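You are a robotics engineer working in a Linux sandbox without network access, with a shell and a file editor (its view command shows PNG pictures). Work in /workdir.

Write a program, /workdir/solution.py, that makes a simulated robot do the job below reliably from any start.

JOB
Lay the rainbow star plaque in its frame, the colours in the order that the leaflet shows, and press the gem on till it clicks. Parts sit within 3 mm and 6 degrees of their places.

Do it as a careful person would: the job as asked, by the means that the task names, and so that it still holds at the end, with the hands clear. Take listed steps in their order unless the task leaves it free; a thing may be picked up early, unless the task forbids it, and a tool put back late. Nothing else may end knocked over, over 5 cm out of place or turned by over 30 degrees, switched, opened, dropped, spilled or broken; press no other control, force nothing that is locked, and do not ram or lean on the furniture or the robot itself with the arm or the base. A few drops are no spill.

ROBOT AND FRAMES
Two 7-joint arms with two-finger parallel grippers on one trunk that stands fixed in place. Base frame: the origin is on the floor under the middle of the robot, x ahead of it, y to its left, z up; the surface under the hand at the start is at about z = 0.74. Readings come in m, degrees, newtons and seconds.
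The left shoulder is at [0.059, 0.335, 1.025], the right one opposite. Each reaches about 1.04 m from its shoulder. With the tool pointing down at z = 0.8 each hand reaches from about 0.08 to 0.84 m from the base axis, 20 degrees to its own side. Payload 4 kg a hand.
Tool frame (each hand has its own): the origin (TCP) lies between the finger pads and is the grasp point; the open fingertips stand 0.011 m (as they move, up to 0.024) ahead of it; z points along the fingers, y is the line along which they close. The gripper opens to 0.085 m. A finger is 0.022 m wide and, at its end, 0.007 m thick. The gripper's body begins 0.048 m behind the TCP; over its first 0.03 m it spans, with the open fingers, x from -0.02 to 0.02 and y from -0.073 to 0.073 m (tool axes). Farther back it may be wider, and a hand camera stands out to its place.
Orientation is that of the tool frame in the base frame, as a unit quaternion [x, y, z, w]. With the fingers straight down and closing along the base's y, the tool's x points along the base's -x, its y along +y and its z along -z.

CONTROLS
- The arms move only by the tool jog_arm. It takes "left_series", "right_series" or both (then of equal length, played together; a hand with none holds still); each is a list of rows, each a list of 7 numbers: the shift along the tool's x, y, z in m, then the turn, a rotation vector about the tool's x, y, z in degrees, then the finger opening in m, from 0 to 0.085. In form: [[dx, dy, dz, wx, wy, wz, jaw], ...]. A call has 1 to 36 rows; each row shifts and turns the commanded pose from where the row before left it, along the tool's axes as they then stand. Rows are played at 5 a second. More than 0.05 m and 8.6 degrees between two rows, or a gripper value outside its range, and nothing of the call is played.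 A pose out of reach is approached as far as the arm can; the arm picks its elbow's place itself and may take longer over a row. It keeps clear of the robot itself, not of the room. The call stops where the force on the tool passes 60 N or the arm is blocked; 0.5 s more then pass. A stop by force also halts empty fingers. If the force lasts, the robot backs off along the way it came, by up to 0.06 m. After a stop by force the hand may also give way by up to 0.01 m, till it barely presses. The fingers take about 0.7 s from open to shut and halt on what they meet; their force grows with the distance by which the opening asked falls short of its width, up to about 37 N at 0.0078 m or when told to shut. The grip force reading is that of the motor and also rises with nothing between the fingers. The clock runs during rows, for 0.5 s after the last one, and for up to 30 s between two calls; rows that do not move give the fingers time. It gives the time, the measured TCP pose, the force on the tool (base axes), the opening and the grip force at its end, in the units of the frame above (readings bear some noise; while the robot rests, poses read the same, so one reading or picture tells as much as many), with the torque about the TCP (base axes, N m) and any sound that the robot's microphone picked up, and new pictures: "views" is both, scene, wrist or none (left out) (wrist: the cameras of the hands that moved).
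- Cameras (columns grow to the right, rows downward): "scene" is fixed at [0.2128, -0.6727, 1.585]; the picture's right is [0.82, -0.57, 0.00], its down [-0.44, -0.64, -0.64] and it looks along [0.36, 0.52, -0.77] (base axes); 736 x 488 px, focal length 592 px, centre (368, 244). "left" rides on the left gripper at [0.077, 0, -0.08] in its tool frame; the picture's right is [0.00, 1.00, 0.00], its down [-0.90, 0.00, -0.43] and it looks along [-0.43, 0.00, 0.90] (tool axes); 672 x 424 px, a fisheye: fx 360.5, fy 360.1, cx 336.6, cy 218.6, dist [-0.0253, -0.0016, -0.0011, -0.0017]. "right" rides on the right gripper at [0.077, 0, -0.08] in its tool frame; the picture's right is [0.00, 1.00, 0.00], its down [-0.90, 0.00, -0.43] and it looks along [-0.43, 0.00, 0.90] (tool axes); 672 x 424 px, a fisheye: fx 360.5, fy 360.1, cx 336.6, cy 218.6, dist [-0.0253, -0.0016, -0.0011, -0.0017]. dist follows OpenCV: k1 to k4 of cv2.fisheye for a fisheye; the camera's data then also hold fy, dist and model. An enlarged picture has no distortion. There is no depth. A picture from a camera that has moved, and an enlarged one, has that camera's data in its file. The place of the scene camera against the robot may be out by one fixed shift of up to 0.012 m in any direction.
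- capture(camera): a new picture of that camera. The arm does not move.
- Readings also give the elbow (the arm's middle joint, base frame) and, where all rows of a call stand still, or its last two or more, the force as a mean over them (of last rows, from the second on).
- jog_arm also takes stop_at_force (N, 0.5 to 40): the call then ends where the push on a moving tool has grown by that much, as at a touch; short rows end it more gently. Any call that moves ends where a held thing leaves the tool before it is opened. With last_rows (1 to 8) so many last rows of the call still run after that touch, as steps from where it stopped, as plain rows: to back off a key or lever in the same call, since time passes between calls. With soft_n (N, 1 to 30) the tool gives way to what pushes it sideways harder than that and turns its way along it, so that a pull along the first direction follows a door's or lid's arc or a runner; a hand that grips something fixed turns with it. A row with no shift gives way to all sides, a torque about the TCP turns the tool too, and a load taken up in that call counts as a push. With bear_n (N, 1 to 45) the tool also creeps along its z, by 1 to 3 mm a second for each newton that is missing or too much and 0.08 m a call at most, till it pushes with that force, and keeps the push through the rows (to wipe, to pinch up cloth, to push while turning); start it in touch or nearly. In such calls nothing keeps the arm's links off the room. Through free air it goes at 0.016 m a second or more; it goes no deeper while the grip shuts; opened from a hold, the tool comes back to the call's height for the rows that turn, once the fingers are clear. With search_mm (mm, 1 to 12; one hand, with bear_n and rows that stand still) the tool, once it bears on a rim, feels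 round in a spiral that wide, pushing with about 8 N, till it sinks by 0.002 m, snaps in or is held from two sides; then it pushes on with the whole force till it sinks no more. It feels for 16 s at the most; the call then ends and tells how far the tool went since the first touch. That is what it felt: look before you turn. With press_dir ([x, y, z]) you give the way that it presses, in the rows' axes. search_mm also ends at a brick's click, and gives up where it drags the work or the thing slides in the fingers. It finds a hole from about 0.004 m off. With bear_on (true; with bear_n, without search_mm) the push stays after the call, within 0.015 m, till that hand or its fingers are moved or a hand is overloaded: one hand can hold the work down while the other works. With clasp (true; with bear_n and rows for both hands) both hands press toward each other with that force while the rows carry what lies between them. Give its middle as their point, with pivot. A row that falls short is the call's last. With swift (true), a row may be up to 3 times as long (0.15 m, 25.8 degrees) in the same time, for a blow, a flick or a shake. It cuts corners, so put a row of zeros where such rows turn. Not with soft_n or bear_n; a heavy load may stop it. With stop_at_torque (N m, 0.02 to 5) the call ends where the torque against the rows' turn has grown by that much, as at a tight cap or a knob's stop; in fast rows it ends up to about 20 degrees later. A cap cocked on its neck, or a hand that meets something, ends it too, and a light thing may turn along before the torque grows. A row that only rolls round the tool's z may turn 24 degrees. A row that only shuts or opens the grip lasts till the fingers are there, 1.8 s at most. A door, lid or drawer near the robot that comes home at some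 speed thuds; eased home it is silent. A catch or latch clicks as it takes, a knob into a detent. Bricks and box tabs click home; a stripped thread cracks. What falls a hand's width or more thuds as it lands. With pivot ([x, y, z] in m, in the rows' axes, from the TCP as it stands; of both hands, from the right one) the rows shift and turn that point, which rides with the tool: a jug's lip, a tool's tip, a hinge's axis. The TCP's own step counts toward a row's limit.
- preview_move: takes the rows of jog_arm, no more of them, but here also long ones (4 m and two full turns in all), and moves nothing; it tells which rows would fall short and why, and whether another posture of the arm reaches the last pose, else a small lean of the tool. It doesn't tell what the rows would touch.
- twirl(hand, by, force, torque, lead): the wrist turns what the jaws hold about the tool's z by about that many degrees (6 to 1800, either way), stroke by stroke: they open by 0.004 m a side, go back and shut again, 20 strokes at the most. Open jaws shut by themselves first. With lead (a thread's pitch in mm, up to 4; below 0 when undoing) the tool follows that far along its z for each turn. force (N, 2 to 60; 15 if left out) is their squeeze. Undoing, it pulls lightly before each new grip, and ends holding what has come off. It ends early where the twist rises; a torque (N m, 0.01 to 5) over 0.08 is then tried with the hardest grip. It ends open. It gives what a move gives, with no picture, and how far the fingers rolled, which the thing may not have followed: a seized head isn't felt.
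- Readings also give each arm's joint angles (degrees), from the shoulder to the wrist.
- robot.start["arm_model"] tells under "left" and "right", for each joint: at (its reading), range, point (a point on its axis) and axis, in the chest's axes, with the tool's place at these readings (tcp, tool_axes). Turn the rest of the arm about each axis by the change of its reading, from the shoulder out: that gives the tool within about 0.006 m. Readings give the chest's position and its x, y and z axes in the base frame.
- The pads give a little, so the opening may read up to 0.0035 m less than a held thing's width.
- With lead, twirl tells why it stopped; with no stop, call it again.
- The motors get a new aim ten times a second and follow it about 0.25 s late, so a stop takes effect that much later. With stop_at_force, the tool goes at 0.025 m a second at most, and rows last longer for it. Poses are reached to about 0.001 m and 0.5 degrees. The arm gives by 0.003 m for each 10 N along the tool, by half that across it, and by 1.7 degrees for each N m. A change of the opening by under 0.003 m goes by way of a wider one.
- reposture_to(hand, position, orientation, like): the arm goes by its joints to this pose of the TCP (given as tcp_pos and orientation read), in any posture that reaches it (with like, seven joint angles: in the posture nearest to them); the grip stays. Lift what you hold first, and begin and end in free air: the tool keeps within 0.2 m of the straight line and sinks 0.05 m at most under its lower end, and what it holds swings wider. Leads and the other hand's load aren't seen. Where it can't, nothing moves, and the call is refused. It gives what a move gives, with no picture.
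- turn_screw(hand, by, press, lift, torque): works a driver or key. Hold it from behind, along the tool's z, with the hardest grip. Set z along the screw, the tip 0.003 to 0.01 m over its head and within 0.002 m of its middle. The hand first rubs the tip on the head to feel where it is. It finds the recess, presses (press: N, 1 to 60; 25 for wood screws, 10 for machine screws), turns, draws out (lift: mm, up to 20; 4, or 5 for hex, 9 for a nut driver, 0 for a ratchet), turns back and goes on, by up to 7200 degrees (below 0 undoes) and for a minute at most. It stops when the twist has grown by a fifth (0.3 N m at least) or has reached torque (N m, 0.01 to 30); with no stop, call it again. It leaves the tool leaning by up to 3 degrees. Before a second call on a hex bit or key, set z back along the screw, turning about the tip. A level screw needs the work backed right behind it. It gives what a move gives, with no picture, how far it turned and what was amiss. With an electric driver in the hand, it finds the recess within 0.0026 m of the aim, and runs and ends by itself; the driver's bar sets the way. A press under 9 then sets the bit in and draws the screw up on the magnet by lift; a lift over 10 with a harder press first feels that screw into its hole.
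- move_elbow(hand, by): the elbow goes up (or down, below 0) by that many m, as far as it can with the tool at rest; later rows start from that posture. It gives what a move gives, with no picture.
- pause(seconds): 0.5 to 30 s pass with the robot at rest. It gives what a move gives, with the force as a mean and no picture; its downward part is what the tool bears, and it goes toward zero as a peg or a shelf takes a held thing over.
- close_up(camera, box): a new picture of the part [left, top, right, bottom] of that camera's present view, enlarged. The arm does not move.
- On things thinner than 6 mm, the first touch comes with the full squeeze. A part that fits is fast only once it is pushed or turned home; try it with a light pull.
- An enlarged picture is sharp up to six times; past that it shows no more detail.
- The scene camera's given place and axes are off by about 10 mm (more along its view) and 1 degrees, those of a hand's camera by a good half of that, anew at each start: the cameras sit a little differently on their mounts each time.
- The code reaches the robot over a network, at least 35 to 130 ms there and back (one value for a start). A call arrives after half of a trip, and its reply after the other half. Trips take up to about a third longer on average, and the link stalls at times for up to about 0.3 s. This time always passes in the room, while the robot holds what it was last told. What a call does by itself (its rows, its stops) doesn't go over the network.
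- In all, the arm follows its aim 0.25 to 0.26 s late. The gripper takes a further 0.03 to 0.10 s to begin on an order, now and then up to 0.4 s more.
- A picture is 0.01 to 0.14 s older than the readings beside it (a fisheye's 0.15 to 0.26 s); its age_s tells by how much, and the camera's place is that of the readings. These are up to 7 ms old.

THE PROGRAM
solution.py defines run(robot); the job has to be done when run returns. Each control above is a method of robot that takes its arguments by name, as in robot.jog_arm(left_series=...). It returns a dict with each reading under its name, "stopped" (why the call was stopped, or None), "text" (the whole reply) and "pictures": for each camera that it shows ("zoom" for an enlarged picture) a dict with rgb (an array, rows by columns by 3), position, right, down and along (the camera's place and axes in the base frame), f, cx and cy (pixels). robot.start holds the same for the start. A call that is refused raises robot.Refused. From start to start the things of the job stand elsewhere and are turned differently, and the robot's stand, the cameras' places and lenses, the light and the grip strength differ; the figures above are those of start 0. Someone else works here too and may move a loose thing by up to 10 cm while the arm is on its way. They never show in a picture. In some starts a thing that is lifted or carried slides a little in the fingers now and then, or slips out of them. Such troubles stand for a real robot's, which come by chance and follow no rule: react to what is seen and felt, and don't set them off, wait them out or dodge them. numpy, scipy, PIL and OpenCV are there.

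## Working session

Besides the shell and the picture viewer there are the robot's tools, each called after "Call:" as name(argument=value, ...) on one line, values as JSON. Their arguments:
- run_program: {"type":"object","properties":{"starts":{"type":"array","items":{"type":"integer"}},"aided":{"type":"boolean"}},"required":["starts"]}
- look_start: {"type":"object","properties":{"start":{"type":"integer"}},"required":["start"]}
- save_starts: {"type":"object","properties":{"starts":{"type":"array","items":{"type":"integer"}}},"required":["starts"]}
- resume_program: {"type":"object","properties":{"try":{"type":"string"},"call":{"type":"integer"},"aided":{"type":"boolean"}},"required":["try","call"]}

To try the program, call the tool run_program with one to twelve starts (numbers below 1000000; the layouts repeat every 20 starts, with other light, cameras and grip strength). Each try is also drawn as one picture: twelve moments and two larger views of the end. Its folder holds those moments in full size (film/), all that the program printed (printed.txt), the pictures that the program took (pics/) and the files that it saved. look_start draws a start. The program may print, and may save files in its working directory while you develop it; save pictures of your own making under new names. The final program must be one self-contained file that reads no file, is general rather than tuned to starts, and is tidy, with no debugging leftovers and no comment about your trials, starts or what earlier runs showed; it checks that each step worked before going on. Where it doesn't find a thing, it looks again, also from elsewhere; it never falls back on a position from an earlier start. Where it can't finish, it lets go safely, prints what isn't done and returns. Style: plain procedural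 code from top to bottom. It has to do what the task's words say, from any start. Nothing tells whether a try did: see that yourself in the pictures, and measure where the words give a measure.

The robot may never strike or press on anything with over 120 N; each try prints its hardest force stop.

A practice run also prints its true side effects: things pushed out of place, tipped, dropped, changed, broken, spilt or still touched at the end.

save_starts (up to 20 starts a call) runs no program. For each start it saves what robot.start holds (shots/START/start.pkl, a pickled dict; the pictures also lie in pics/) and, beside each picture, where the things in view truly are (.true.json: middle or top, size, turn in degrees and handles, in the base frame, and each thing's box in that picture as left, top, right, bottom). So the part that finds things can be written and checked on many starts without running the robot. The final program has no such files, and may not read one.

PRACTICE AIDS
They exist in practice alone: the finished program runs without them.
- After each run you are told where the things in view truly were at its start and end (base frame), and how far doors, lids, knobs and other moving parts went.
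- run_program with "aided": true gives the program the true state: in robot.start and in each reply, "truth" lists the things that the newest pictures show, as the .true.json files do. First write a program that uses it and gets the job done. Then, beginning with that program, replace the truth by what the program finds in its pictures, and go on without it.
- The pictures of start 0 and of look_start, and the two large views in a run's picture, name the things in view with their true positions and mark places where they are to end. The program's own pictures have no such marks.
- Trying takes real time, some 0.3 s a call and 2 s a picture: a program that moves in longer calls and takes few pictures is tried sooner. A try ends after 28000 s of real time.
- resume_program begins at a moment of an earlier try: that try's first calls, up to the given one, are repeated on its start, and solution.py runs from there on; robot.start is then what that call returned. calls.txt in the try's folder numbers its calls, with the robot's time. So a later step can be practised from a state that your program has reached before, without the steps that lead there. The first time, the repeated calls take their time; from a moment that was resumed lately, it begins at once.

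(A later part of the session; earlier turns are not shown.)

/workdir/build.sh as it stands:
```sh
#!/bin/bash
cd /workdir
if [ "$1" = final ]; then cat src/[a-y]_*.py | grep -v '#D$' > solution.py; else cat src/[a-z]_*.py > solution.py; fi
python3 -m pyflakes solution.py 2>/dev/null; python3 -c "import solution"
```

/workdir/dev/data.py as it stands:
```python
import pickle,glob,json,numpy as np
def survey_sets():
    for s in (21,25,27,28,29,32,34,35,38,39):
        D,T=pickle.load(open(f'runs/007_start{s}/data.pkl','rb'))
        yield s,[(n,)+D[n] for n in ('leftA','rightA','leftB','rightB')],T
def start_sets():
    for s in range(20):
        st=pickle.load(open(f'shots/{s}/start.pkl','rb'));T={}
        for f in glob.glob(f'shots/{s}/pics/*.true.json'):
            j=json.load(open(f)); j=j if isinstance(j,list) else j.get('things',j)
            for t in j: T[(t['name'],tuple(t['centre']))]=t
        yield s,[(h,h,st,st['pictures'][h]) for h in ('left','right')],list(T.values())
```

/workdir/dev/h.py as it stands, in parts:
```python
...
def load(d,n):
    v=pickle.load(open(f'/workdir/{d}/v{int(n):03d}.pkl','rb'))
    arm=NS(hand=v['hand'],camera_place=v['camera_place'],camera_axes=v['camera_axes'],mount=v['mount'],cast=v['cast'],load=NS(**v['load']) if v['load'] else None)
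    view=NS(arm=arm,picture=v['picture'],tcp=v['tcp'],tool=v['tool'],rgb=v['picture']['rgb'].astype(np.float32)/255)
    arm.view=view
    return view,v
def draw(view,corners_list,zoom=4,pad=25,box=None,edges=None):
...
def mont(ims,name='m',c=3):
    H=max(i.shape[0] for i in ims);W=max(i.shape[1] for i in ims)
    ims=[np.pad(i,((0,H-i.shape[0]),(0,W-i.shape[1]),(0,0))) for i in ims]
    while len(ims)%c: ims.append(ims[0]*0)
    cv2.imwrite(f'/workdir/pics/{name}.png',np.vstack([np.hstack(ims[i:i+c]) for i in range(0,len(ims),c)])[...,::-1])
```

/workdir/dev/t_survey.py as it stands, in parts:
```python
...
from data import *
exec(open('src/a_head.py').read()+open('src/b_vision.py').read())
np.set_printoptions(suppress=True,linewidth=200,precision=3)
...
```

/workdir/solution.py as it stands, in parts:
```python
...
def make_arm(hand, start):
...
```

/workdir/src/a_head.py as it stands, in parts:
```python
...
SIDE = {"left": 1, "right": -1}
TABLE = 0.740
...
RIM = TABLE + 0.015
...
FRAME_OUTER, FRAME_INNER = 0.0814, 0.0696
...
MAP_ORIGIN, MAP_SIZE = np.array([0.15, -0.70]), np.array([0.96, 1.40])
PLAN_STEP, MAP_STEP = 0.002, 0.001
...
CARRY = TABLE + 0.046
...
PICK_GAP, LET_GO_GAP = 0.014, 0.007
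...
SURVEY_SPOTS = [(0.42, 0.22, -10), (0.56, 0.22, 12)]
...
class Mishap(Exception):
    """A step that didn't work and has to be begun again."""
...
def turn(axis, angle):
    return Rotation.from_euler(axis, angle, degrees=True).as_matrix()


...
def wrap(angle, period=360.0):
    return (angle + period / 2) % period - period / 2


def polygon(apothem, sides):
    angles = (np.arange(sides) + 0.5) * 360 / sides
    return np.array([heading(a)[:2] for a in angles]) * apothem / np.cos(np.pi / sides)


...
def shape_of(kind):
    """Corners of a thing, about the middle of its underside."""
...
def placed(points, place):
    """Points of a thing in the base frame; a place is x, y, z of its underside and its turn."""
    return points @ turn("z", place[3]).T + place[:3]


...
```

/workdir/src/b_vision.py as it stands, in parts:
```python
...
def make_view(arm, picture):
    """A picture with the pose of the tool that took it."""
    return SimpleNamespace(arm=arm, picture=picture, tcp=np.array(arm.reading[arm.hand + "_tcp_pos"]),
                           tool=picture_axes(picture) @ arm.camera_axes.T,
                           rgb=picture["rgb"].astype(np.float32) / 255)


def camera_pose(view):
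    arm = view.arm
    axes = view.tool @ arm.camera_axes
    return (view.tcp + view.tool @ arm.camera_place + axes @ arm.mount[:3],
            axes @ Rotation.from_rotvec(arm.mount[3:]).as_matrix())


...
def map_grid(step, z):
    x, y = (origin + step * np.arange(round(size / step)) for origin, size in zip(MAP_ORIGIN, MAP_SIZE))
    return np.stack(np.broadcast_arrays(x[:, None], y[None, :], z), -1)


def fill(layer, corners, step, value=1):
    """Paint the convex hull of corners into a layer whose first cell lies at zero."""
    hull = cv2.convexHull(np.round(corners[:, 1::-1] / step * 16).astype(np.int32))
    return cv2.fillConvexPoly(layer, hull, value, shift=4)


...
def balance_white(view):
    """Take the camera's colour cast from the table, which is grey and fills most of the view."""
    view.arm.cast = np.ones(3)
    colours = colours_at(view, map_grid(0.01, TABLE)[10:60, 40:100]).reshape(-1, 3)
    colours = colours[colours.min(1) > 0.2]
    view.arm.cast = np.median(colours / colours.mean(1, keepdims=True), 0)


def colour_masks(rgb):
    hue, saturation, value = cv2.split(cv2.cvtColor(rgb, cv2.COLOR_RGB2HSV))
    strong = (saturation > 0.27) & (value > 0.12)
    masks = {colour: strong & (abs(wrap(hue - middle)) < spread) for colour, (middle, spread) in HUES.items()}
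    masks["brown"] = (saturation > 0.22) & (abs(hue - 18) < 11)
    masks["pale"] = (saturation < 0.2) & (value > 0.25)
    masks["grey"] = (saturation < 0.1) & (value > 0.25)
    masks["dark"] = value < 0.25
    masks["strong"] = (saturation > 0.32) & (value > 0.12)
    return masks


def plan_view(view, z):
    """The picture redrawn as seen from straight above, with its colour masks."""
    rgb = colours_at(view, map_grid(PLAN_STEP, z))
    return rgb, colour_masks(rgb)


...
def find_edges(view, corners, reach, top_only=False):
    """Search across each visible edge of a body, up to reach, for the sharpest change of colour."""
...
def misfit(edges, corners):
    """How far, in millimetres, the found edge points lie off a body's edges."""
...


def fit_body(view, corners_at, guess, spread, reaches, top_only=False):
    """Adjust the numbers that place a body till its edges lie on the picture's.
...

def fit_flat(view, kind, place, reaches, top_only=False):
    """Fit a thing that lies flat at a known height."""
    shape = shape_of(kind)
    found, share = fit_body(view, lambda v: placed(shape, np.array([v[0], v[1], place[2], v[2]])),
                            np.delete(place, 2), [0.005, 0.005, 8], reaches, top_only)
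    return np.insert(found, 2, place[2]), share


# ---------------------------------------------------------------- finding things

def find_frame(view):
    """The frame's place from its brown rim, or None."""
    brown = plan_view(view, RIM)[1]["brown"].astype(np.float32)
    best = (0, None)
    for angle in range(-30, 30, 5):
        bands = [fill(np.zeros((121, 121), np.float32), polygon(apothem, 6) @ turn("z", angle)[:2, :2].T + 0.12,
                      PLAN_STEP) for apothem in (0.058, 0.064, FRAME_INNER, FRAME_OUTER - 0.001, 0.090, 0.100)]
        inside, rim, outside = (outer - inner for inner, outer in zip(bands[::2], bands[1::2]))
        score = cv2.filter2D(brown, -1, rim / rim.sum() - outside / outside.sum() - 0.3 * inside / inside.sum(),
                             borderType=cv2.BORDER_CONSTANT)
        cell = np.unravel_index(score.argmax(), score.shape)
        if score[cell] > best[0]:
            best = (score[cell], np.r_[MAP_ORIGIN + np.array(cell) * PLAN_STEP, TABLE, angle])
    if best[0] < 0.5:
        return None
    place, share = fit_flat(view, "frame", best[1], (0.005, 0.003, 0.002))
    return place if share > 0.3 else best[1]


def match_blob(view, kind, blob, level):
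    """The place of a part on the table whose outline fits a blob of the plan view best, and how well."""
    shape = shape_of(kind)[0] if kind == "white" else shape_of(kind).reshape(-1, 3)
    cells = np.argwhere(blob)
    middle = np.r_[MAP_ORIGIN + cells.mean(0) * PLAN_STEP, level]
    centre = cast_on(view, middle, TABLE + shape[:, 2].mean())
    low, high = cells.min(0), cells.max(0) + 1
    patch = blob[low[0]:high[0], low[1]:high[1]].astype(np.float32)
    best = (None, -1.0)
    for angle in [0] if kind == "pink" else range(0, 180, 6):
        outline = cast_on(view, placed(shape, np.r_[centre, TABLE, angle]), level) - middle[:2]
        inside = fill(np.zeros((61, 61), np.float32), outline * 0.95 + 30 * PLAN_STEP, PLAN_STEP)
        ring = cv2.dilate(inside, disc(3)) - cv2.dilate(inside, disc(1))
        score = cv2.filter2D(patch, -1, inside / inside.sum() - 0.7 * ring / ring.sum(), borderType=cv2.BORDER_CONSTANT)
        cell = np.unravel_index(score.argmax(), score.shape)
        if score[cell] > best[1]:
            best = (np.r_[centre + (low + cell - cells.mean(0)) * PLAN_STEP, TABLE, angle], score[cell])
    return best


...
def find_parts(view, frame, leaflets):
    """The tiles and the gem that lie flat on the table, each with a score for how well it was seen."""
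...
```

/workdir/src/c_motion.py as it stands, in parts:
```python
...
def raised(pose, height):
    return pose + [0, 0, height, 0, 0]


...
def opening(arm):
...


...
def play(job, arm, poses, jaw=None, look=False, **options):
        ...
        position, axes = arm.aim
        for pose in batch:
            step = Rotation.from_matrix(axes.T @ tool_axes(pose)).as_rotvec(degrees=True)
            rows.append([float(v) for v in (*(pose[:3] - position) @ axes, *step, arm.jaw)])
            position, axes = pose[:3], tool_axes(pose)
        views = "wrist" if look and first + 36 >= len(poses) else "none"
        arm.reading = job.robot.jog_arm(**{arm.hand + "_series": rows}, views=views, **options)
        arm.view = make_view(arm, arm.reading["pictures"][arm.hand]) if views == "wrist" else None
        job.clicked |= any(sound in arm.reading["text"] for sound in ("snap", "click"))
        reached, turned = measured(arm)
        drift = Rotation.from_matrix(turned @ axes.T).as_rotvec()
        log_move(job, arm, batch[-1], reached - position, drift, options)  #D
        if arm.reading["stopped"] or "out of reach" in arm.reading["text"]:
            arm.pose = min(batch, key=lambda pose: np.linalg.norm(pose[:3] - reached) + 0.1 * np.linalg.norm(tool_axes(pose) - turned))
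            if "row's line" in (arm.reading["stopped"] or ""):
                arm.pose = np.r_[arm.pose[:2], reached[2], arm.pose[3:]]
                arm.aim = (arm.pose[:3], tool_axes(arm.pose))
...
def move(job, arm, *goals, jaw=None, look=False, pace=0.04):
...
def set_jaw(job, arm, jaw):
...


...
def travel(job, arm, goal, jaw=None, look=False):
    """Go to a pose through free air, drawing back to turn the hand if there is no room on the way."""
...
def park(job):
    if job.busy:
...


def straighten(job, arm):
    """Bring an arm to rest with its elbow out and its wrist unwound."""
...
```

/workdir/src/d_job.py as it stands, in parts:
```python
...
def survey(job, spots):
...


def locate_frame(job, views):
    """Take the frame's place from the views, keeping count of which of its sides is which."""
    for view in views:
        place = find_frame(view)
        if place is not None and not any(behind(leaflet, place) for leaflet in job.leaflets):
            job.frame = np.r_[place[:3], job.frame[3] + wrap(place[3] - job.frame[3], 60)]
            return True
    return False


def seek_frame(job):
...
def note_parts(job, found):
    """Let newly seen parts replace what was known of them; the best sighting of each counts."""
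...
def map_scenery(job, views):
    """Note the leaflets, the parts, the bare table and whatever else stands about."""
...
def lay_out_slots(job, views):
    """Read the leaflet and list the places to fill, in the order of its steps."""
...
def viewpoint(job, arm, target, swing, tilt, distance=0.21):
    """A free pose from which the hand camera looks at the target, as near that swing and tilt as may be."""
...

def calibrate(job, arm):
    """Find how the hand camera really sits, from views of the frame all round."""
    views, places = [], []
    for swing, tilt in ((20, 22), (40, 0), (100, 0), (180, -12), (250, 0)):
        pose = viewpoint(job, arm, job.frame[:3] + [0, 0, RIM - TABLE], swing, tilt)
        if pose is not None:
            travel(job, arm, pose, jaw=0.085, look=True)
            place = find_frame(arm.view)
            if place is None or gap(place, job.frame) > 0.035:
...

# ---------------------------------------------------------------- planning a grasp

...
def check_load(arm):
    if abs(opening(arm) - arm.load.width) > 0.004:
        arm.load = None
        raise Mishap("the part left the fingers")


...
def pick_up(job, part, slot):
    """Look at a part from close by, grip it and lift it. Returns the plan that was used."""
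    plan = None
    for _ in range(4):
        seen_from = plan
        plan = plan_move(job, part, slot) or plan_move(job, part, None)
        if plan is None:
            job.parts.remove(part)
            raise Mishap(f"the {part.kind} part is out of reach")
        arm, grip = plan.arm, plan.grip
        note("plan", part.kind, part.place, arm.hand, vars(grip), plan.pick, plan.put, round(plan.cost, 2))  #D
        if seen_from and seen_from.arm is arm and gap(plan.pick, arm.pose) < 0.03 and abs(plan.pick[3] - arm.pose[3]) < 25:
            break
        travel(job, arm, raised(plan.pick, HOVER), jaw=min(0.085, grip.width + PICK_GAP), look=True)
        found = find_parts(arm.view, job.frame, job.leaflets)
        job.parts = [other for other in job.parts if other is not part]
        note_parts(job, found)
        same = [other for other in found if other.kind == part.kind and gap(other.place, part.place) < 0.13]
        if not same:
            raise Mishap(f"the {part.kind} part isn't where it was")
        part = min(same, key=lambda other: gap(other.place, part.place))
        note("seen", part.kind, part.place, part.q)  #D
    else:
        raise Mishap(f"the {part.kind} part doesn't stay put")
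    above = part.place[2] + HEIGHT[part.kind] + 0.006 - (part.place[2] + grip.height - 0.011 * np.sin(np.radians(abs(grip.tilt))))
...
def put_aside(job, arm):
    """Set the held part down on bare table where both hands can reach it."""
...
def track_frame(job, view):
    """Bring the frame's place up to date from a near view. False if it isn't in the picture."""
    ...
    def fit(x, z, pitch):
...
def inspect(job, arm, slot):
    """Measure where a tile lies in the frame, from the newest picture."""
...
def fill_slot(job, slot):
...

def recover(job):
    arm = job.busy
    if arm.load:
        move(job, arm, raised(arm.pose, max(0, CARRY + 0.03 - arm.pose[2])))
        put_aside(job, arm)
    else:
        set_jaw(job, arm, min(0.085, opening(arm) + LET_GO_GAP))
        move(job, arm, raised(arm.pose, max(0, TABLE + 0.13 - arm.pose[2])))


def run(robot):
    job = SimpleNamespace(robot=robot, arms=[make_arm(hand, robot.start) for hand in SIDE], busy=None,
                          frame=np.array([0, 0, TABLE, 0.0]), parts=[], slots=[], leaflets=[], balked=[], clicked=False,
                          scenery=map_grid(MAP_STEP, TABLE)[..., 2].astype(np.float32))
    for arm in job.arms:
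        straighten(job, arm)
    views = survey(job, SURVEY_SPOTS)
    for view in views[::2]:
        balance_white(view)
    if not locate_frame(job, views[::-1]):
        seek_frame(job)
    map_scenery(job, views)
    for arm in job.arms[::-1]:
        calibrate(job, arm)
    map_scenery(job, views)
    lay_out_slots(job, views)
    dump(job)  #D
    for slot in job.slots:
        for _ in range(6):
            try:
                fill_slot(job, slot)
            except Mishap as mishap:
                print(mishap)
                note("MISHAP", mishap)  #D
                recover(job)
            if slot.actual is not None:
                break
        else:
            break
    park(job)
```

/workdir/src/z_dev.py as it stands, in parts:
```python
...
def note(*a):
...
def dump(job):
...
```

```bash
cd /workdir && grep "calibrate\|gripped\| load \|lowered\| seen\|frame \[" runs/010_start3/log.txt | sed 's/np.float..//g' | cut -c1-200 | sed -n '1,2p;28,75p' | grep -v seen; grep " plan " runs/010_start3/log.txt | awk '{print $4,$9,$10}' | uniq | tr '\n' ';'; python3 - <<'E'
import pickle,numpy as np,sys
sys.path.insert(0,'.')
import solution as S
for s in range(6):
    st=pickle.load(open(f'shots/{s}/start.pkl','rb'))
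    for h in S.SIDE:
        a=S.make_arm(h,st); print(s,h,a.camera_place.round(4),a.camera_axes[:,2].round(3),a.lens['f'],a.lens['cx'],a.lens['cy'],a.lens.get('age_s'),st[h+'_tcp_pos'])
E
```

```text
[10 65] calibrate right [610.347  70.357  -0.237  -1.98    2.495  -3.916  11.079   1.691  18.428] [0.755 0.535 0.57  0.694 0.636] [[-0.18, 0.07, 0.05], [0.14, 0.11, 0.21], [-0.59, 0.13, -0.24], [-0.08
[17 94] calibrate left [614.085  70.513   0.282   1.519  -6.909   3.764   4.273   5.411  -1.289] [0.939 0.953 0.965 0.875 0.953] [[-0.14, -0.04, -0.11], [-0.03, -0.13, -0.12], [-0.16, 0.02, -0.07], [-
[73 243] gripped 0.0337 38.4 [-1.096 -0.    28.097] -0.022880244783847332
[75 248] load [-0.267  0.4    0.745  0.037 -3.11  -1.107] 0.93
[75 248] frame [ 0.142 -0.115 -0.043] 0.84
[77 253] lowered white ((0.0), (0.0)) 1.8 2.1 [0.226 0.155 2.118] False
[82 262] frame [-1.071  1.562 -0.558] 0.94
[87 276] gripped 0.034 38.8 [ 3.496 -0.    28.086] -0.01786706183954242
[89 282] load [-2.778 -0.122  4.268  0.013 -0.21   0.563] 0.82
[89 282] frame [-2.857 -0.056 -5.053] 0.44
[91 287] lowered white ((0.0), (0.0)) 1.8 3.1 [ 0.65  -0.752  3.141] False
[96 296] frame [-1.004 -0.043  0.288] 0.27
[101 313] gripped 0.0338 38.9 [ 0.579  0.    36.402] 0.9845724249408421
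[103 318] load [ 0.4    0.498  0.367  0.065 -1.349  0.281] 0.98
[103 318] frame [ 0.292 -0.088  2.04 ] 0.74
[105 324] lowered red ((0.0), (0.0)) 1.8 1.6 [-0.802  0.055  1.564] False
[109 330] frame [-0.341 -0.002 -0.051] 0.92
[113 341] gripped 0.0338 38.2 [-4.713 -0.    36.998] -0.2054845335694876
[115 348] load [ 0.447  0.557 -0.413  0.033 -0.008 -0.751] 0.97
[115 348] frame [-0.133  0.664 -0.038] 0.88
[117 353] lowered orange ((0.0), (0.0)) 1.8 10.8 [ 0.302 -0.094 10.813] True
[119 356] load [-0.014 -0.004  0.005  0.011  0.049  0.052] 0.96
[119 356] frame [-0.537  0.33  -0.005] 0.88
[121 362] lowered orange ((0.0), (0.0)) 1.8 2.1 [-0.254 -0.586  2.111] False
[125 368] frame [0.266 0.1   0.025] 0.97
[129 379] gripped 0.0341 38.9 [-5.772 -0.    37.308] -0.07688041704094462
[131 384] load [-1.29   0.526  0.083  0.126 -1.872 -0.405] 0.91
[131 384] frame [0.258 0.255 0.138] 0.79
[133 390] lowered yellow ((0.0), (0.0)) 1.8 0.9 [-0.371 -0.201  0.897] False
[137 396] frame [-0.223 -0.18  -0.141] 0.89
[142 414] gripped 0.0342 38.8 [-4.427 -0.    37.415] -0.2519041544894207
[144 420] load [-2.621 -0.339  4.129 -0.058  0.739 -0.159] 0.95
[144 420] frame [ 0.015 -3.996 -0.477] 0.54
[146 426] lowered green ((0.0), (0.0)) 1.8 8.0 [0.775 0.036 7.976] True
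[148 428] load [-0.035  0.     0.075 -0.057 -0.098 -0.011] 0.92
[148 428] frame [-0.262  0.207  0.026] 0.54
[150 434] lowered green ((0.0), (0.0)) 1.8 7.0 [1.53  0.465 6.989] True
[152 437] load [ 0.036 -0.015 -0.042 -0.066  0.03   0.065] 0.95
[152 437] frame [ 0.073 -0.145  0.174] 0.56
[154 443] lowered green ((-0.5), (0.0)) 1.8 7.5 [0.859 0.066 7.534] True
[156 446] load [-0.043  0.028  0.02  -0.08  -0.02  -0.027] 0.93
[156 446] frame [-0.054 -0.164 -0.07 ] 0.59
[158 452] lowered green ((0.0), (0.7)) 1.8 7.7 [1.077 0.279 7.712] True
[160 455] load [-0.015 -0.011  0.04  -0.038  0.005 -0.012] 0.95
[160 455] frame [-0.221 -0.353  0.087] 0.61
white 8.128] left;white 8.635] left;white 90.302] left;white 89.927] left;white 156.927] left;white 158.877] left;white 37.099] left;white 37.847] left;white 116.152] left;white 116.959] left;white 95.561] right;white 94.739] right;red 49.603] left;red 49.465] left;orange left {'angle':;yellow 117.5 ];yellow 118.361] left;green 77.933] right;green 78.632] right;blue 12.435] left;blue 13.384] left;purple 4.944] left;purple 5.196] left;pink 10.808] left;pink -3.991] left;0 left [ 0.077 -0.    -0.08 ] [-0.43  -0.001  0.903] 360.5 336.6 218.6 0.236 [0.5101, 0.1878, 1.041]
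0 right [ 0.077 -0.001 -0.079] [-0.429 -0.001  0.903] 360.5 336.6 218.6 0.183 [0.4157, -0.1971, 1.0835]
1 left [ 0.077  0.    -0.08 ] [-0.431 -0.001  0.902] 360.5 336.6 218.6 0.197 [0.5008, 0.2111, 0.9997]
1 right [ 0.077 -0.001 -0.079] [-0.431 -0.     0.902] 360.5 336.6 218.6 0.26 [0.4575, -0.294, 1.0339]
2 left [ 0.077 -0.001 -0.08 ] [-0.43   0.002  0.903] 360.5 336.6 218.6 0.198 [0.4982, 0.2171, 1.0388]
2 right [ 0.076 -0.001 -0.079] [-0.429  0.002  0.903] 360.5 336.6 218.6 0.186 [0.4834, -0.2488, 1.0311]
3 left [ 0.077 -0.    -0.08 ] [-0.431  0.002  0.902] 360.5 336.6 218.6 0.173 [0.5127, 0.3609, 0.9773]
3 right [ 0.076  0.001 -0.08 ] [-0.431  0.003  0.902] 360.5 336.6 218.6 0.204 [0.4338, -0.1524, 1.0769]
4 left [ 0.077 -0.    -0.08 ] [-0.43  -0.001  0.903] 360.5 336.6 218.6 0.242 [0.4523, 0.0845, 1.0404]
4 right [ 0.076  0.001 -0.079] [-0.43  -0.001  0.903] 360.5 336.6 218.6 0.223 [0.4651, -0.2812, 1.0726]
5 left [ 0.077  0.    -0.08 ] [-0.429 -0.001  0.903] 360.5 336.6 218.6 0.166 [0.4394, 0.1353, 1.0548]
5 right [ 0.078  0.    -0.079] [-0.429 -0.     0.903] 360.5 336.6 218.6 0.25 [0.4314, -0.1594, 1.08]
```

```bash
cd /workdir/dev && grep "VIEW" ../runs/010_start1/log.txt | cut -c1-75 | head -14; grep "VIEW" ../runs/010_start3/log.txt | cut -c1-75 | sed -n 5,9p; cat > t4.py <<'E'
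from h import *
ims=[]
for d,ns in (('runs/010_start3',range(5,10)),('runs/010_start1',range(5,9))):
  for n in ns:
    view,v=load(d,n)
    view.arm.mount=np.zeros(6)
    p=S.find_frame(view)
    print(d,n,p, v['frame'])
    if p is None: ims.append(view.picture['rgb'][:,100:560]); continue
    ims.append(cv2.resize(draw(view,[S.placed(S.shape_of('frame'),p)],2,12),None,fx=.62,fy=.62,interpolation=cv2.INTER_AREA))
mont(ims,c=3)
E
python3 t4.py
```

```text
[1 8]   mv l [  0.42   0.22   1.11  -0.   -10.  ] [-0.2 -1.   0.6] [-0.1 -0
[2 10]   mv l [ 0.56  0.22  1.11  0.   12.  ] [ 1.   1.3 -0.8] [ 0.   0.3 -
[4 16]   mv r [  0.42  -0.22   1.11   0.   -10.  ] [-0.4  0.3 -1.4] [-0.  -
[5 18]   mv r [ 0.56 -0.22  1.11  0.   12.  ] [0.3 0.5 1.2] [0.2 0.2 0. ] w
[6 37]   mv r [ 0.615 -0.044  0.85   5.593 24.   ] [1.  0.2 0.7] [ 0.1  0.1
[7 40]   mv r [  0.66   -0.035   0.865 -14.407  -0.   ] [-0.8 -0.2 -0.7] [-
[8 44]   mv r [  0.669  -0.026   0.865 -74.407   0.   ] [-0.4 -0.1 -0.2] [-
[9 48]   mv r [   0.663   -0.044    0.866 -154.407  -12.   ] [-0.2  0.3 -0.
[10 52]   mv r [   0.681   -0.049    0.865 -224.407    0.   ] [-0.2 -0.5  0
[13 66]   mv l [  0.62   -0.03    0.85  -11.476  24.   ] [ 0.5 -0.6 -0.3] [
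[14 89]   mv l [  0.642  -0.177   0.833  75.975 -36.   ] [0.1 0.5 0.5] [-0.
[16 100]   mv r [  0.64   -0.213   0.84  -43.68  -16.   ] [-0.7 -1.1  0.5] 
[20 114]   mv l [  0.484  -0.052   0.84   68.15  -12.   ] [ 1.1  0.1 -0.5] 
[21 120]   mv l [  0.484   0.025   0.84  134.803 -12.   ] [ 0.6 -0.5  1.1] 
[6 50]   mv r [ 0.556  0.046  0.85  15.784 24.   ] [-0.5  0.1  0.8] [-0.1  
[7 53]   mv r [ 0.597  0.062  0.865 -4.216 -0.   ] [ 0.7 -0.4  0.9] [ 0.1 -
[8 57]   mv r [  0.604   0.075   0.865 -64.216   0.   ] [0.4 0.7 0.4] [0.1 
[9 61]   mv r [   0.604    0.058    0.865 -144.216  -12.   ] [ 0.2  0.1 -0.
[10 65]   mv r [   0.624    0.055    0.865 -214.216    0.   ] [ 0.1 -0.5  0
runs/010_start3 5 [0.61  0.073 0.74  0.735] [0.611 0.062 0.74  0.4  ]
runs/010_start3 6 [ 0.616  0.074  0.74  -1.205] [0.611 0.062 0.74  0.4  ]
runs/010_start3 7 [0.613 0.068 0.74  0.133] [0.611 0.062 0.74  0.4  ]
runs/010_start3 8 [0.611 0.067 0.74  0.799] [0.611 0.062 0.74  0.4  ]
runs/010_start3 9 [ 0.612  0.07   0.74  -3.79 ] [0.611 0.062 0.74  0.4  ]
runs/010_start1 5 [ 0.671 -0.043  0.74  -6.304] [ 0.672 -0.039  0.74  -6.233]
runs/010_start1 6 [ 0.672 -0.04   0.74  -6.271] [ 0.672 -0.039  0.74  -6.233]
runs/010_start1 7 [ 0.673 -0.038  0.74  -6.393] [ 0.672 -0.039  0.74  -6.233]
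runs/010_start1 8 [ 0.679 -0.041  0.74  -6.488] [ 0.672 -0.039  0.74  -6.233]
```

View /workdir/pics/m.png

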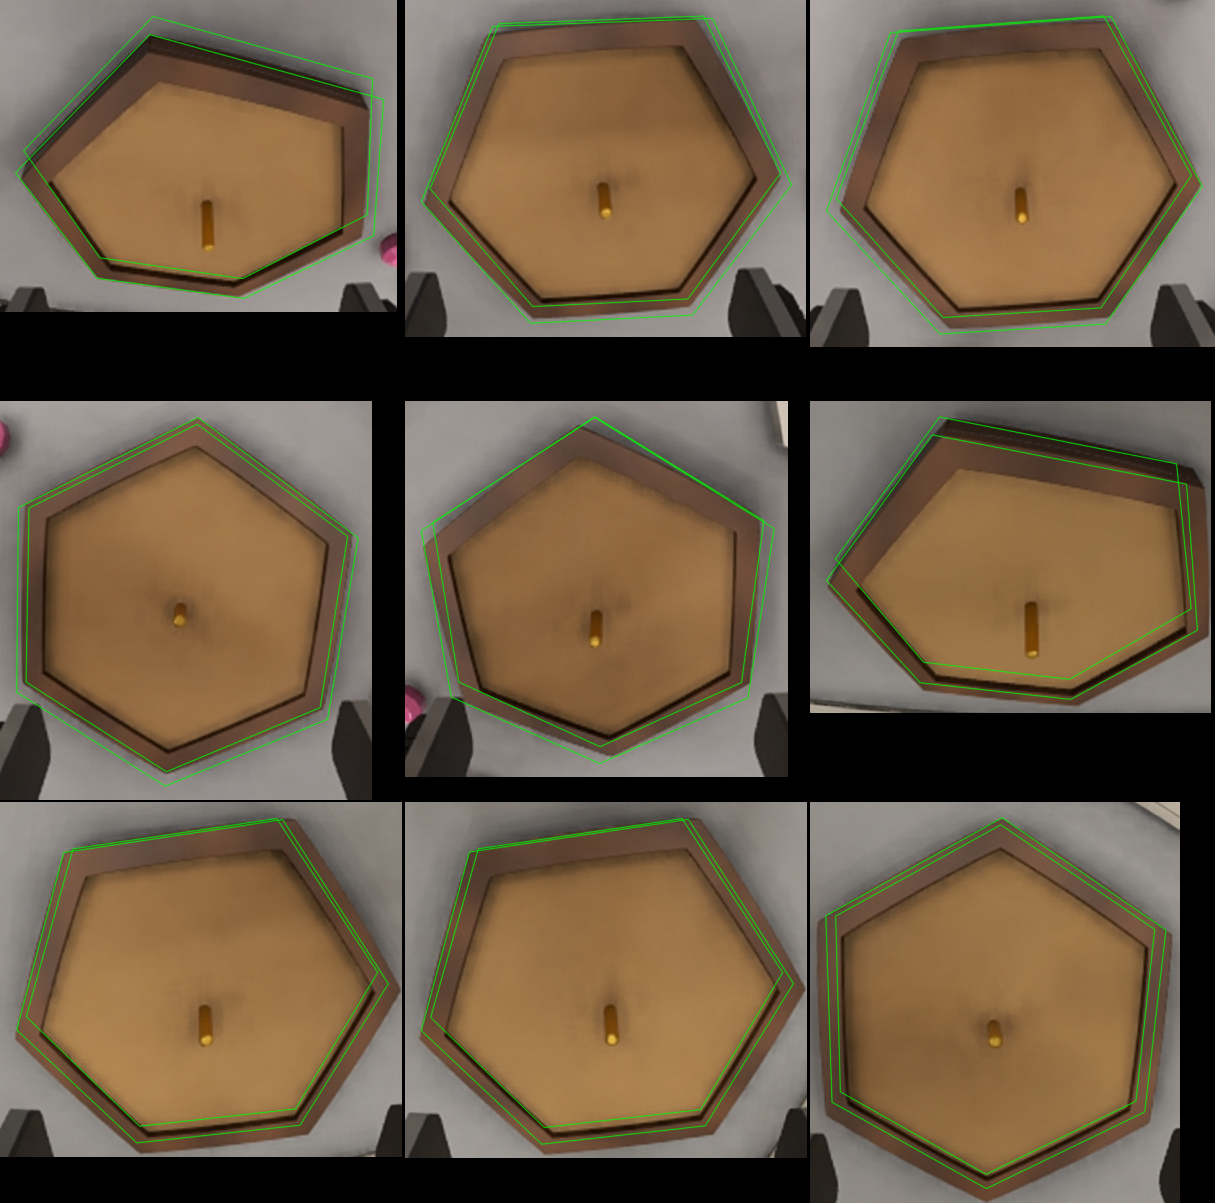

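```bash
cd /workdir && python3 - <<'E'
p='src/b_vision.py'; s=open(p).read()
a=s.index("def find_frame"); b=s.index("def match_blob")
s=s[:a]+'''def find_frame(view):
    """Where the frame seems to be, from its brown rim, or None. A camera's error shows as an error in height."""
    brown = plan_view(view, RIM)[1]["brown"].astype(np.float32)
    origin, matches = camera_pose(view)[0], []
    for scale, angle in itertools.product((0.92, 0.96, 1.0, 1.04, 1.08), range(-30, 30, 6)):
        bands = [fill(np.zeros((121, 121), np.float32),
                      polygon(apothem * scale, 6) @ turn("z", angle)[:2, :2].T + 60 * PLAN_STEP, PLAN_STEP)
                 for apothem in (FRAME_INNER + 0.002, FRAME_OUTER, FRAME_OUTER + 0.002, FRAME_OUTER + 0.014)]
        rim, outside = bands[1] - bands[0], bands[3] - bands[2]
        score = cv2.filter2D(brown, -1, rim / rim.sum() - outside / outside.sum(), borderType=cv2.BORDER_CONSTANT)
        cell = np.unravel_index(score.argmax(), score.shape)
        middle = origin + (np.r_[MAP_ORIGIN + np.array(cell) * PLAN_STEP, RIM] - origin) / scale
        matches.append((score[cell], np.r_[middle - [0, 0, RIM - TABLE], angle]))
    fits = [fit_body(view, lambda place: placed(shape_of("frame"), place), guess, [0.005, 0.005, 0.008, 8],
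                     (0.006, 0.004, 0.002, 0.001))
            for score, guess in sorted(matches, key=lambda match: match[0])[-3:] if score > 0.45]
    place, share = max(fits, key=lambda fit: fit[1], default=(None, 0))
    find_frame.q = (max(m[0] for m in matches), share)  #D
    return place if share > 0.45 else None


'''+s[b:]
s=s.replace('masks["brown"] = (saturation > 0.22) & (abs(hue - 18) < 11)','masks["brown"] = (saturation > 0.2) & (abs(hue - 22) < 18)')
open(p,'w').write(s)
p='src/d_job.py'; s=open(p).read()
s=s.replace("job.frame = np.r_[place[:3], job.frame[3] + wrap(place[3] - job.frame[3], 60)]","job.frame = np.r_[place[:2], TABLE, job.frame[3] + wrap(place[3] - job.frame[3], 60)]")
a=s.index("def calibrate"); b=s.index("# ---------------------------------------------------------------- planning a grasp")
s=s[:a]+'''def fit_mount(job, arm, sightings):
    """Fit the camera's mounting and the frame's place to several views of it. True if they all agree."""
    shape = shape_of("frame")
    middle = np.median([place[:2] for _, place in sightings], 0)
    angle = job.frame[3] + wrap(sightings[0][1][3] - job.frame[3], 60)
    edges = [find_edges(view, placed(shape, np.r_[place[:3], angle + wrap(place[3] - angle, 60)]), 0.0015)
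             for view, place in sightings]

    def errors(numbers):
        arm.mount = numbers[3:] / 1000
        corners = placed(shape, np.r_[numbers[:2] / 1000, TABLE, numbers[2]])
        return np.concatenate([misfit(seen, corners) for seen in edges] + [numbers[3:] / 30])

    numbers = np.r_[middle * 1000, angle, arm.mount * 1000]
    for tolerance in (3.0, 0.8, 0.4, 0.4):
        numbers = least_squares(errors, numbers, loss="cauchy", f_scale=tolerance).x
        arm.mount, frame = numbers[3:] / 1000, np.r_[numbers[:2] / 1000, TABLE, numbers[2]]
        if tolerance < 1:
            edges = [find_edges(view, placed(shape, frame), 0.0015) for view, _ in sightings]
    shares = [(abs(misfit(seen, placed(shape, frame))) < 0.5).sum() / seen.sought for seen in edges]
    note("calibrate", arm.hand, numbers, np.array(shares))  #D
    if min(shares) < 0.7:
        arm.mount = np.zeros(6)
        return False
    job.frame = frame
    return True


def calibrate(job, arm):
    """Find how the hand camera really sits, from views of the frame all round."""
    for _ in range(3):
        sightings = []
        for swing, tilt in ((20, 22), (40, 0), (100, 0), (180, -12), (250, 0)):
            pose = viewpoint(job, arm, job.frame[:3] + [0, 0, RIM - TABLE], swing, tilt)
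            if pose is not None:
                travel(job, arm, pose, jaw=0.085, look=True)
                sightings.append((arm.view, find_frame(arm.view)))
        sightings = [(view, place) for view, place in sightings if place is not None]
        if len(sightings) >= 4 and fit_mount(job, arm, sightings):
            return
        seek_frame(job)
    raise Mishap(f"the {arm.hand} hand's camera can't be calibrated")


'''+s[b:]
open(p,'w').write(s)
E
./build.sh; cat > dev/t_cal.py <<'E'
from h import *
import time,os
os.chdir('/workdir'); sys.path.insert(0,'dev')
from data import *
S.note=lambda *a:print('   ',*a)
np.set_printoptions(suppress=True,precision=2,linewidth=200)
sets=[]
for d,hand,ns in (('runs/010_start3','r',range(5,10)),('runs/010_start1','r',range(5,10)),('runs/010_start2','l',range(10,15))):
    vs=[load(d,n)[0] for n in ns]
    for v in vs: v.arm=vs[0].arm
    vs[0].arm.mount=np.zeros(6); sets.append((d,vs))
for s in (21,25,27,28,29,32,34,35,38,39):
    D,T=pickle.load(open(f'runs/007_start{s}/data.pkl','rb')); st=pickle.load(open(f'shots/{s%20}/start.pkl','rb'))
    for h in S.SIDE:
        arm=S.make_arm(h,st); vs=[]
        for k in 'A01234':
            if h+k not in D: continue
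            _,r,p=D[h+k]; arm.reading=r; vs.append(S.make_view(arm,p))
        S.balance_white(vs[0]); sets.append((f"{s} {[t['centre'][:2] for t in T if t['name']=='plaque frame']}",vs[1:]))
for name,vs in sets:
    t0=time.time(); si=[];q=[]
    for v in vs: si.append((v,S.find_frame(v))); q.append(S.find_frame.q)
    print(name,np.min(q,0),sum(p is None for _,p in si),end='')
    S.fit_mount(NS(frame=np.zeros(4)),vs[0].arm,[x for x in si if x[1] is not None])
print(time.time()-t0)
E
cd dev; python3 t_cal.py
```

```text
runs/010_start3 [0.93 0.88] 0    calibrate right [614.13  70.5   -0.05  -1.17  -2.58  -9.17  -9.18  -1.18  13.9 ] [0.98 0.94 0.87 1.   0.91]
runs/010_start1 [0.94 0.82] 0    calibrate right [674.53 -40.09  -6.97  -3.84  -2.55  10.15  -6.23   6.29  13.09] [0.93 0.86 0.91 1.   0.94]
runs/010_start2 [0.9  0.73] 0    calibrate left [628.66 -35.6   -8.12  -4.59  -4.15  -0.79  -8.94   5.92  -7.03] [0.77 0.88 0.88 1.   0.86]
21 [[0.674, -0.04]] [0.92 0.77] 0    calibrate left [674.68 -39.95  -6.44   0.37  -0.45   5.37   1.28  22.24  -1.49] [0.95 0.91 0.85 0.93 1.  ]
21 [[0.674, -0.04]] [0.92 0.88] 0    calibrate right [674.76 -39.97  -6.71  -1.71  -5.68  -5.89  -2.25   2.94  -2.89] [0.92 1.   0.86 0.99 1.  ]
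25 [[0.664, -0.08]] [0.91 0.77] 0    calibrate left [664.44 -77.15   0.75  -1.39   4.51  -4.59  -5.82  12.23 -10.88] [0.87 0.56 0.81 0.61 0.74]
25 [[0.664, -0.08]] [0.89 0.88] 0    calibrate right [663.9  -79.98   0.07   1.31  -1.38  -5.26   5.87   1.25   9.8 ] [0.98 1.   0.83 0.87 1.  ]
27 [[0.664, -0.13]] [0.96 1.  ] 0    calibrate left [ 664.59 -129.5     0.14   -0.79   -4.11   12.3    -2.4     0.78    1.83] [1.   0.97 0.98 0.98 1.  ]
27 [[0.664, -0.13]] [0.98 0.88] 0    calibrate right [ 663.79 -129.42    0.22    5.3     6.31   -0.57   -1.49   14.18   -7.94] [0.95 1.   0.99 0.97 0.81]
28 [[0.694, 0.097]] [0.92 0.83] 0    calibrate left [694.21  97.14  -7.99  -2.63  -6.62   4.93  -8.24  -5.62   6.6 ] [0.93 0.95 0.96 0.93 1.  ]
28 [[0.694, 0.097]] [0.91 0.9 ] 0    calibrate right [694.11  97.7   -7.91   0.2   -1.95  -0.39  -4.88   4.8   -3.07] [0.92 0.98 0.87 0.99 1.  ]
29 [[0.715, 0.05]] [0.91 0.85] 0    calibrate left [714.93  49.69  23.16  -5.93   5.75  -1.35  -4.16   6.69   0.89] [0.87 0.98 0.96 0.84 0.96]
29 [[0.715, 0.05]] [0.93 0.86] 0    calibrate right [714.69  49.89  22.82  -0.43  -5.88   4.07  -1.84  -0.03  13.36] [0.99 0.99 0.43 0.9  0.95]
32 [[0.688, -0.02]] [0.93 0.83] 0    calibrate left [687.53 -19.76  -6.08  -1.39  -4.28  -5.28  -1.47   0.72  -2.1 ] [0.87 0.97 0.88 0.79 1.  ]
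32 [[0.688, -0.02]] [0.96 0.9 ] 0    calibrate right [687.54 -19.71  -6.19   7.97   3.82  -2.66  -4.66   4.77  -0.76] [0.91 0.89 0.94 0.99 1.  ]
34 [[0.68, -0.105]] [0.91 0.86] 0    calibrate left [ 680.34 -105.45   -0.5    -2.11    0.58   -9.73   -1.08   10.99  -12.16] [0.86 0.97 0.67 0.88 1.  ]
34 [[0.68, -0.105]] [0.91 0.71] 0    calibrate right [ 680.16 -105.35   -0.35    0.94    0.92    2.04   -3.34   21.02    3.56] [0.95 1.   0.96 1.   1.  ]
35 [[0.602, 0.09]] [0.93 0.8 ] 0    calibrate left [602.19  90.31   5.95   3.69   1.57   5.21  -7.57   0.41   2.69] [1.   0.88 0.99 0.86 1.  ]
35 [[0.602, 0.09]] [0.94 0.89] 0    calibrate right [601.9   90.24   6.01  -1.22  -0.51 -13.35  -0.65  -2.6   -0.01] [0.9  1.   0.79 0.9  1.  ]
38 [[0.608, 0.082]] [0.95 0.76] 0    calibrate left [607.69  81.97  -5.22   5.82   5.    -7.37 -15.01 -10.01  -0.69] [0.94 0.96 0.96 0.98 1.  ]
38 [[0.608, 0.082]] [0.97 0.81] 0    calibrate right [607.97  81.7   -4.36  -5.67   0.94  -2.43 -10.14  -1.18  -1.85] [0.96 1.   0.93 0.86 1.  ]
39 [[0.649, 0.068]] [0.91 0.79] 0    calibrate left [649.65  67.51   2.78  -3.46  -7.31 -11.57   3.56   2.91  13.63] [1.   1.   0.85 1.   1.  ]
39 [[0.649, 0.068]] [0.92 0.84] 0    calibrate right [649.62  67.58   2.78  -0.23  -4.29  -8.54   3.4   14.22  -4.6 ] [0.98 1.   0.97 0.92 1.  ]
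10.657892942428589
```

```bash
cd /workdir/dev; cat > t5.py <<'E'
exec(open('t_cal.py').read().split("for name,vs in sets:")[0])
ims=[]
for name,vs in sets:
    if (name[:2],vs[0].arm.hand) not in (('25','left'),('29','right')): continue
    si=[(v,S.find_frame(v)) for v in vs]
    for v,p in si: print(p*[1000,1000,1000,1],v.tcp,v.picture['age_s'])
    for v,p in (si[1:4] if name[:2]=='25' else si[1:4]): ims.append(cv2.resize(draw(v,[S.placed(S.shape_of('frame'),p)],2,12),None,fx=.62,fy=.62,interpolation=cv2.INTER_AREA))
mont(ims,c=3)
E
python3 t5.py
```

```text
[664.1  -77.82 732.48  -0.13] [ 0.63 -0.08  0.93] 0.185
[661.87 -77.21 734.01  -0.25] [ 0.64 -0.06  0.86] 0.19
[661.83 -79.68 733.07   0.07] [ 0.66 -0.08  0.85] 0.194
[662.46 -80.28 733.18   0.01] [ 0.66 -0.08  0.85] 0.176
[663.96 -78.3  733.59  -0.08] [ 0.63 -0.1   0.85] 0.191
[715.05  49.21 746.61  23.5 ] [0.68 0.05 0.93] 0.212
[716.33  51.39 746.33  23.47] [0.69 0.03 0.86] 0.215
[716.91  49.74 744.93 -36.53] [0.7  0.04 0.85] 0.223
[717.37  49.43 746.73  23.56] [0.7  0.04 0.85] 0.228
[715.56  49.22 746.53 -36.37] [0.68 0.07 0.85] 0.221
```

View /workdir/pics/m.png

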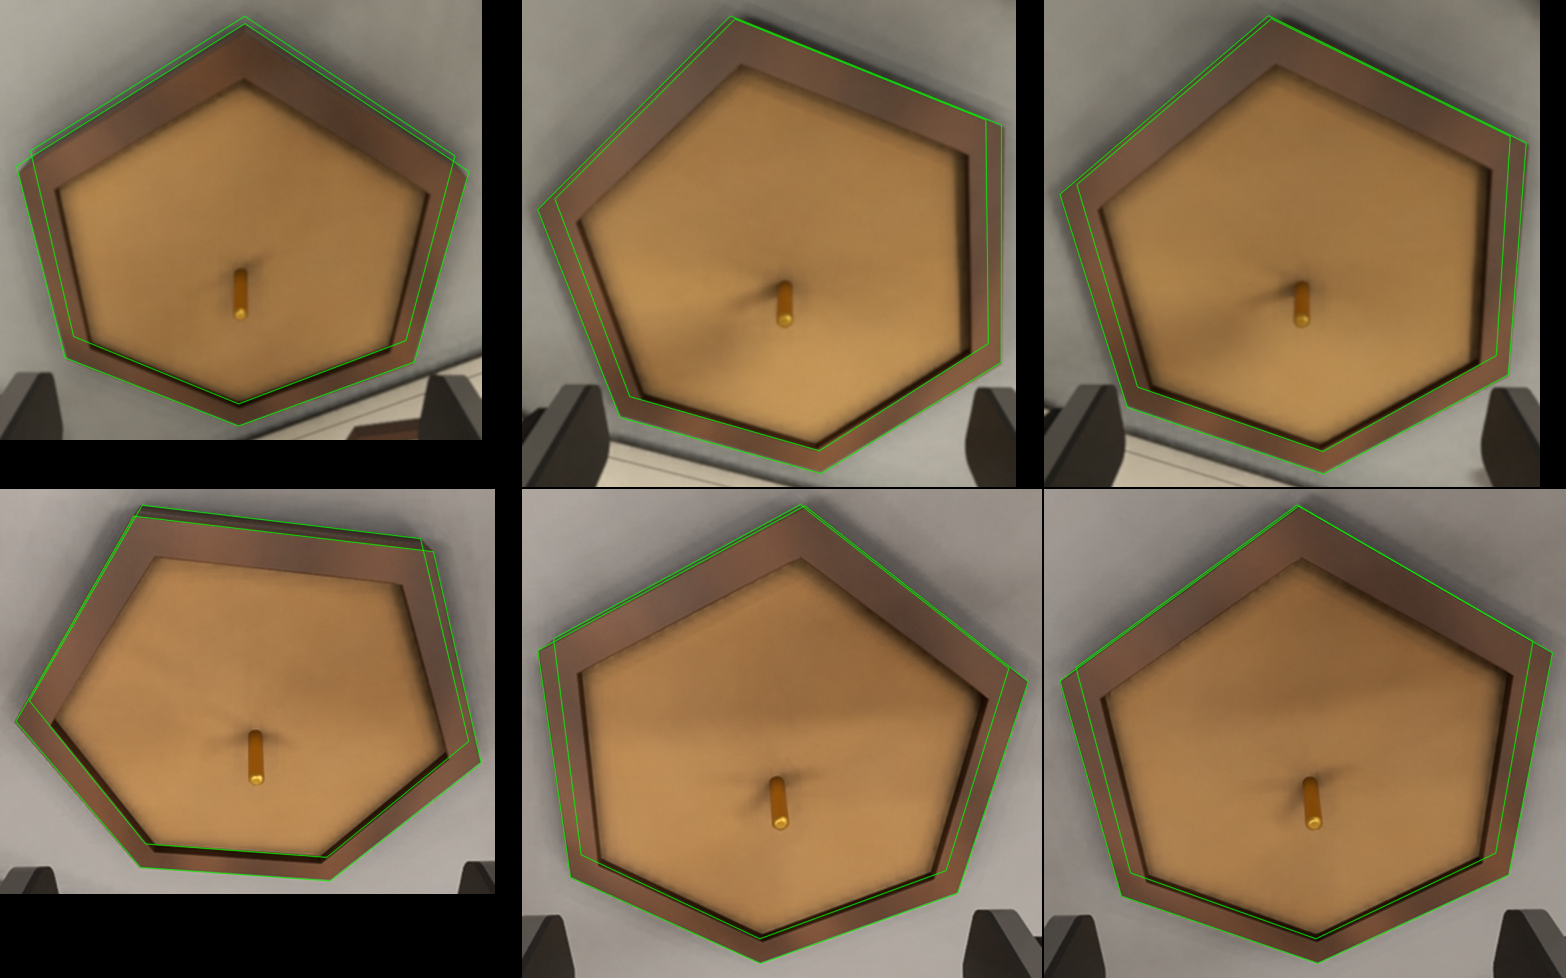

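```bash
cd /workdir && python3 - <<'E'
p='src/b_vision.py'; s=open(p).read()
a=s.index("def fit_flat"); b=s.index("# ---------------------------------------------------------------- finding things")
s=s[:a]+'''def fit_flat(view, kind, place, reaches, top_only=False):
    """Fit a thing that lies flat at a known height; blur may make it look a little larger or smaller."""
    shape = shape_of(kind)

    def corners(numbers):
        return placed(shape * [numbers[3], numbers[3], 1], np.insert(numbers[:3], 2, place[2]))

    spread = [0.005, 0.005, 8, 0.003 if kind == "frame" else 0.015]
    found, share = fit_body(view, corners, np.r_[np.delete(place, 2), 1.0], spread, reaches, top_only)
    return np.insert(found[:3], 2, place[2]), share


'''+s[b:]
open(p,'w').write(s)
p='src/d_job.py'; s=open(p).read()
s=s.replace("if min(shares) < 0.7:","if sum(share > 0.7 for share in shares) < 4:")
s=s.replace('''    for _ in range(3):
        sightings = []
        for swing, tilt in ((20, 22), (40, 0), (100, 0), (180, -12), (250, 0)):
            pose = viewpoint(job, arm, job.frame[:3] + [0, 0, RIM - TABLE], swing, tilt)''','''    for extra in (0, 20, 40):
        sightings = []
        for swing, tilt in ((20, 22), (40, 0), (100, 0), (180, -12), (250, 0)):
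            pose = viewpoint(job, arm, job.frame[:3] + [0, 0, RIM - TABLE], swing + extra, tilt)''')
s=s.replace("            job.parts.remove(part)\n","            job.parts = [other for other in job.parts if other is not part]\n")
a=s.index("def recover")
s=s[:a]+'''def recover(job):
    """Empty the hand and take it clear after a mishap."""
    arm = job.busy
    if arm.load:
        move(job, arm, raised(arm.pose, max(0, CARRY + 0.03 - arm.pose[2])))
        put_aside(job, arm)
    else:
        set_jaw(job, arm, min(0.085, opening(arm) + LET_GO_GAP))
        move(job, arm, raised(arm.pose, max(0, TABLE + 0.16 - arm.pose[2])))
        move(job, arm, arm.pose, jaw=0.085, look=True)
        note_parts(job, find_parts(arm.view, job.frame, job.leaflets))


def get_bearings(job):
    """Survey the table, calibrate the hand cameras and read the leaflet."""
    for arm in job.arms:
        straighten(job, arm)
    views = survey(job, SURVEY_SPOTS)
    for view in views[::2]:
        balance_white(view)
    if not locate_frame(job, views[::-1]):
        seek_frame(job)
    map_scenery(job, views)
    for arm in job.arms[::-1]:
        calibrate(job, arm)
    map_scenery(job, views)
    if not lay_out_slots(job, views):
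        raise Mishap("the leaflet can't be read")
    dump(job)  #D


def run(robot):
    job = SimpleNamespace(robot=robot, arms=[make_arm(hand, robot.start) for hand in SIDE], busy=None,
                          frame=np.array([0, 0, TABLE, 0.0]), parts=[], slots=[], leaflets=[], balked=[], clicked=False,
                          scenery=map_grid(MAP_STEP, TABLE)[..., 2].astype(np.float32))
    get_bearings(job)
    troubled = False
    for _ in range(30):
        try:
            if troubled:
                recover(job)
            troubled = False
            empty = [slot for slot in job.slots if slot.actual is None]
            if not empty:
                break
            fill_slot(job, empty[0])
        except Mishap as mishap:
            note("MISHAP", mishap)  #D
            troubled = True
    park(job)
'''
open(p,'w').write(s)
p='src/c_motion.py'; s=open(p).read()
s=s.replace('''        job.clicked |=''','''        if "left the tool" in (arm.reading["stopped"] or ""):
            arm.load = None
        job.clicked |=''')
open(p,'w').write(s)
p='src/d_job.py'; s=open(p).read()
s=s.replace("    if abs(opening(arm) - arm.load.width) > 0.004:","    if arm.load is None or abs(opening(arm) - arm.load.width) > 0.004:")
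open(p,'w').write(s)
E
./build.sh; cat > dev/t6.py <<'E'
from h import *
S.note=lambda *a:print('   ',*a)
np.set_printoptions(suppress=True,precision=2,linewidth=200)
import re
d='runs/010_start2'
L=open('/workdir/'+d+'/log.txt').read()
for m in re.finditer(r'VIEW(\d+)[^\n]*\n[^\n]*frame[^\n]*\n[^\n]*inspect (\w+) (-?\d+)',L):
    view,v=load(d,m.group(1)); job=NS(frame=v['frame'],leaflets=[])
    S.note=lambda *a:None; S.track_frame(job,view); S.note=lambda *a:print('   ',*a)
    slot=[NS(**s) for s in v['slots'] if s['kind']==m.group(2) and s['angle']==int(m.group(3))][0]
    S.inspect(job,view.arm,slot)
E
cd dev && python3 t6.py
```

```text
    inspect white 30 [ 0.49 -0.31] 0.35 1.0
    inspect white -30 [-0.29  0.05] 0.02 1.0
    inspect white -90 [-0.31  0.2 ] 0.09 1.0
    inspect white -150 [-0.22  0.18] 0.07 1.0
    inspect white -210 [-0.1  -0.15] 0.23 1.0
    inspect white -270 [ 0.49 -0.08] -0.06 1.0
    inspect red 0 [ 2.1  -0.06] 0.14 0.98
    inspect orange -60 [1.09 0.37] 0.15 0.93
    inspect yellow -120 [ 0.79 -0.2 ] -0.28 1.0
    inspect green -180 [1.04 0.46] -1.59 0.76
    inspect blue -240 [1.04 0.37] -0.45 0.98
    inspect purple -300 [ 0.77 -0.38] -0.07 0.95
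```

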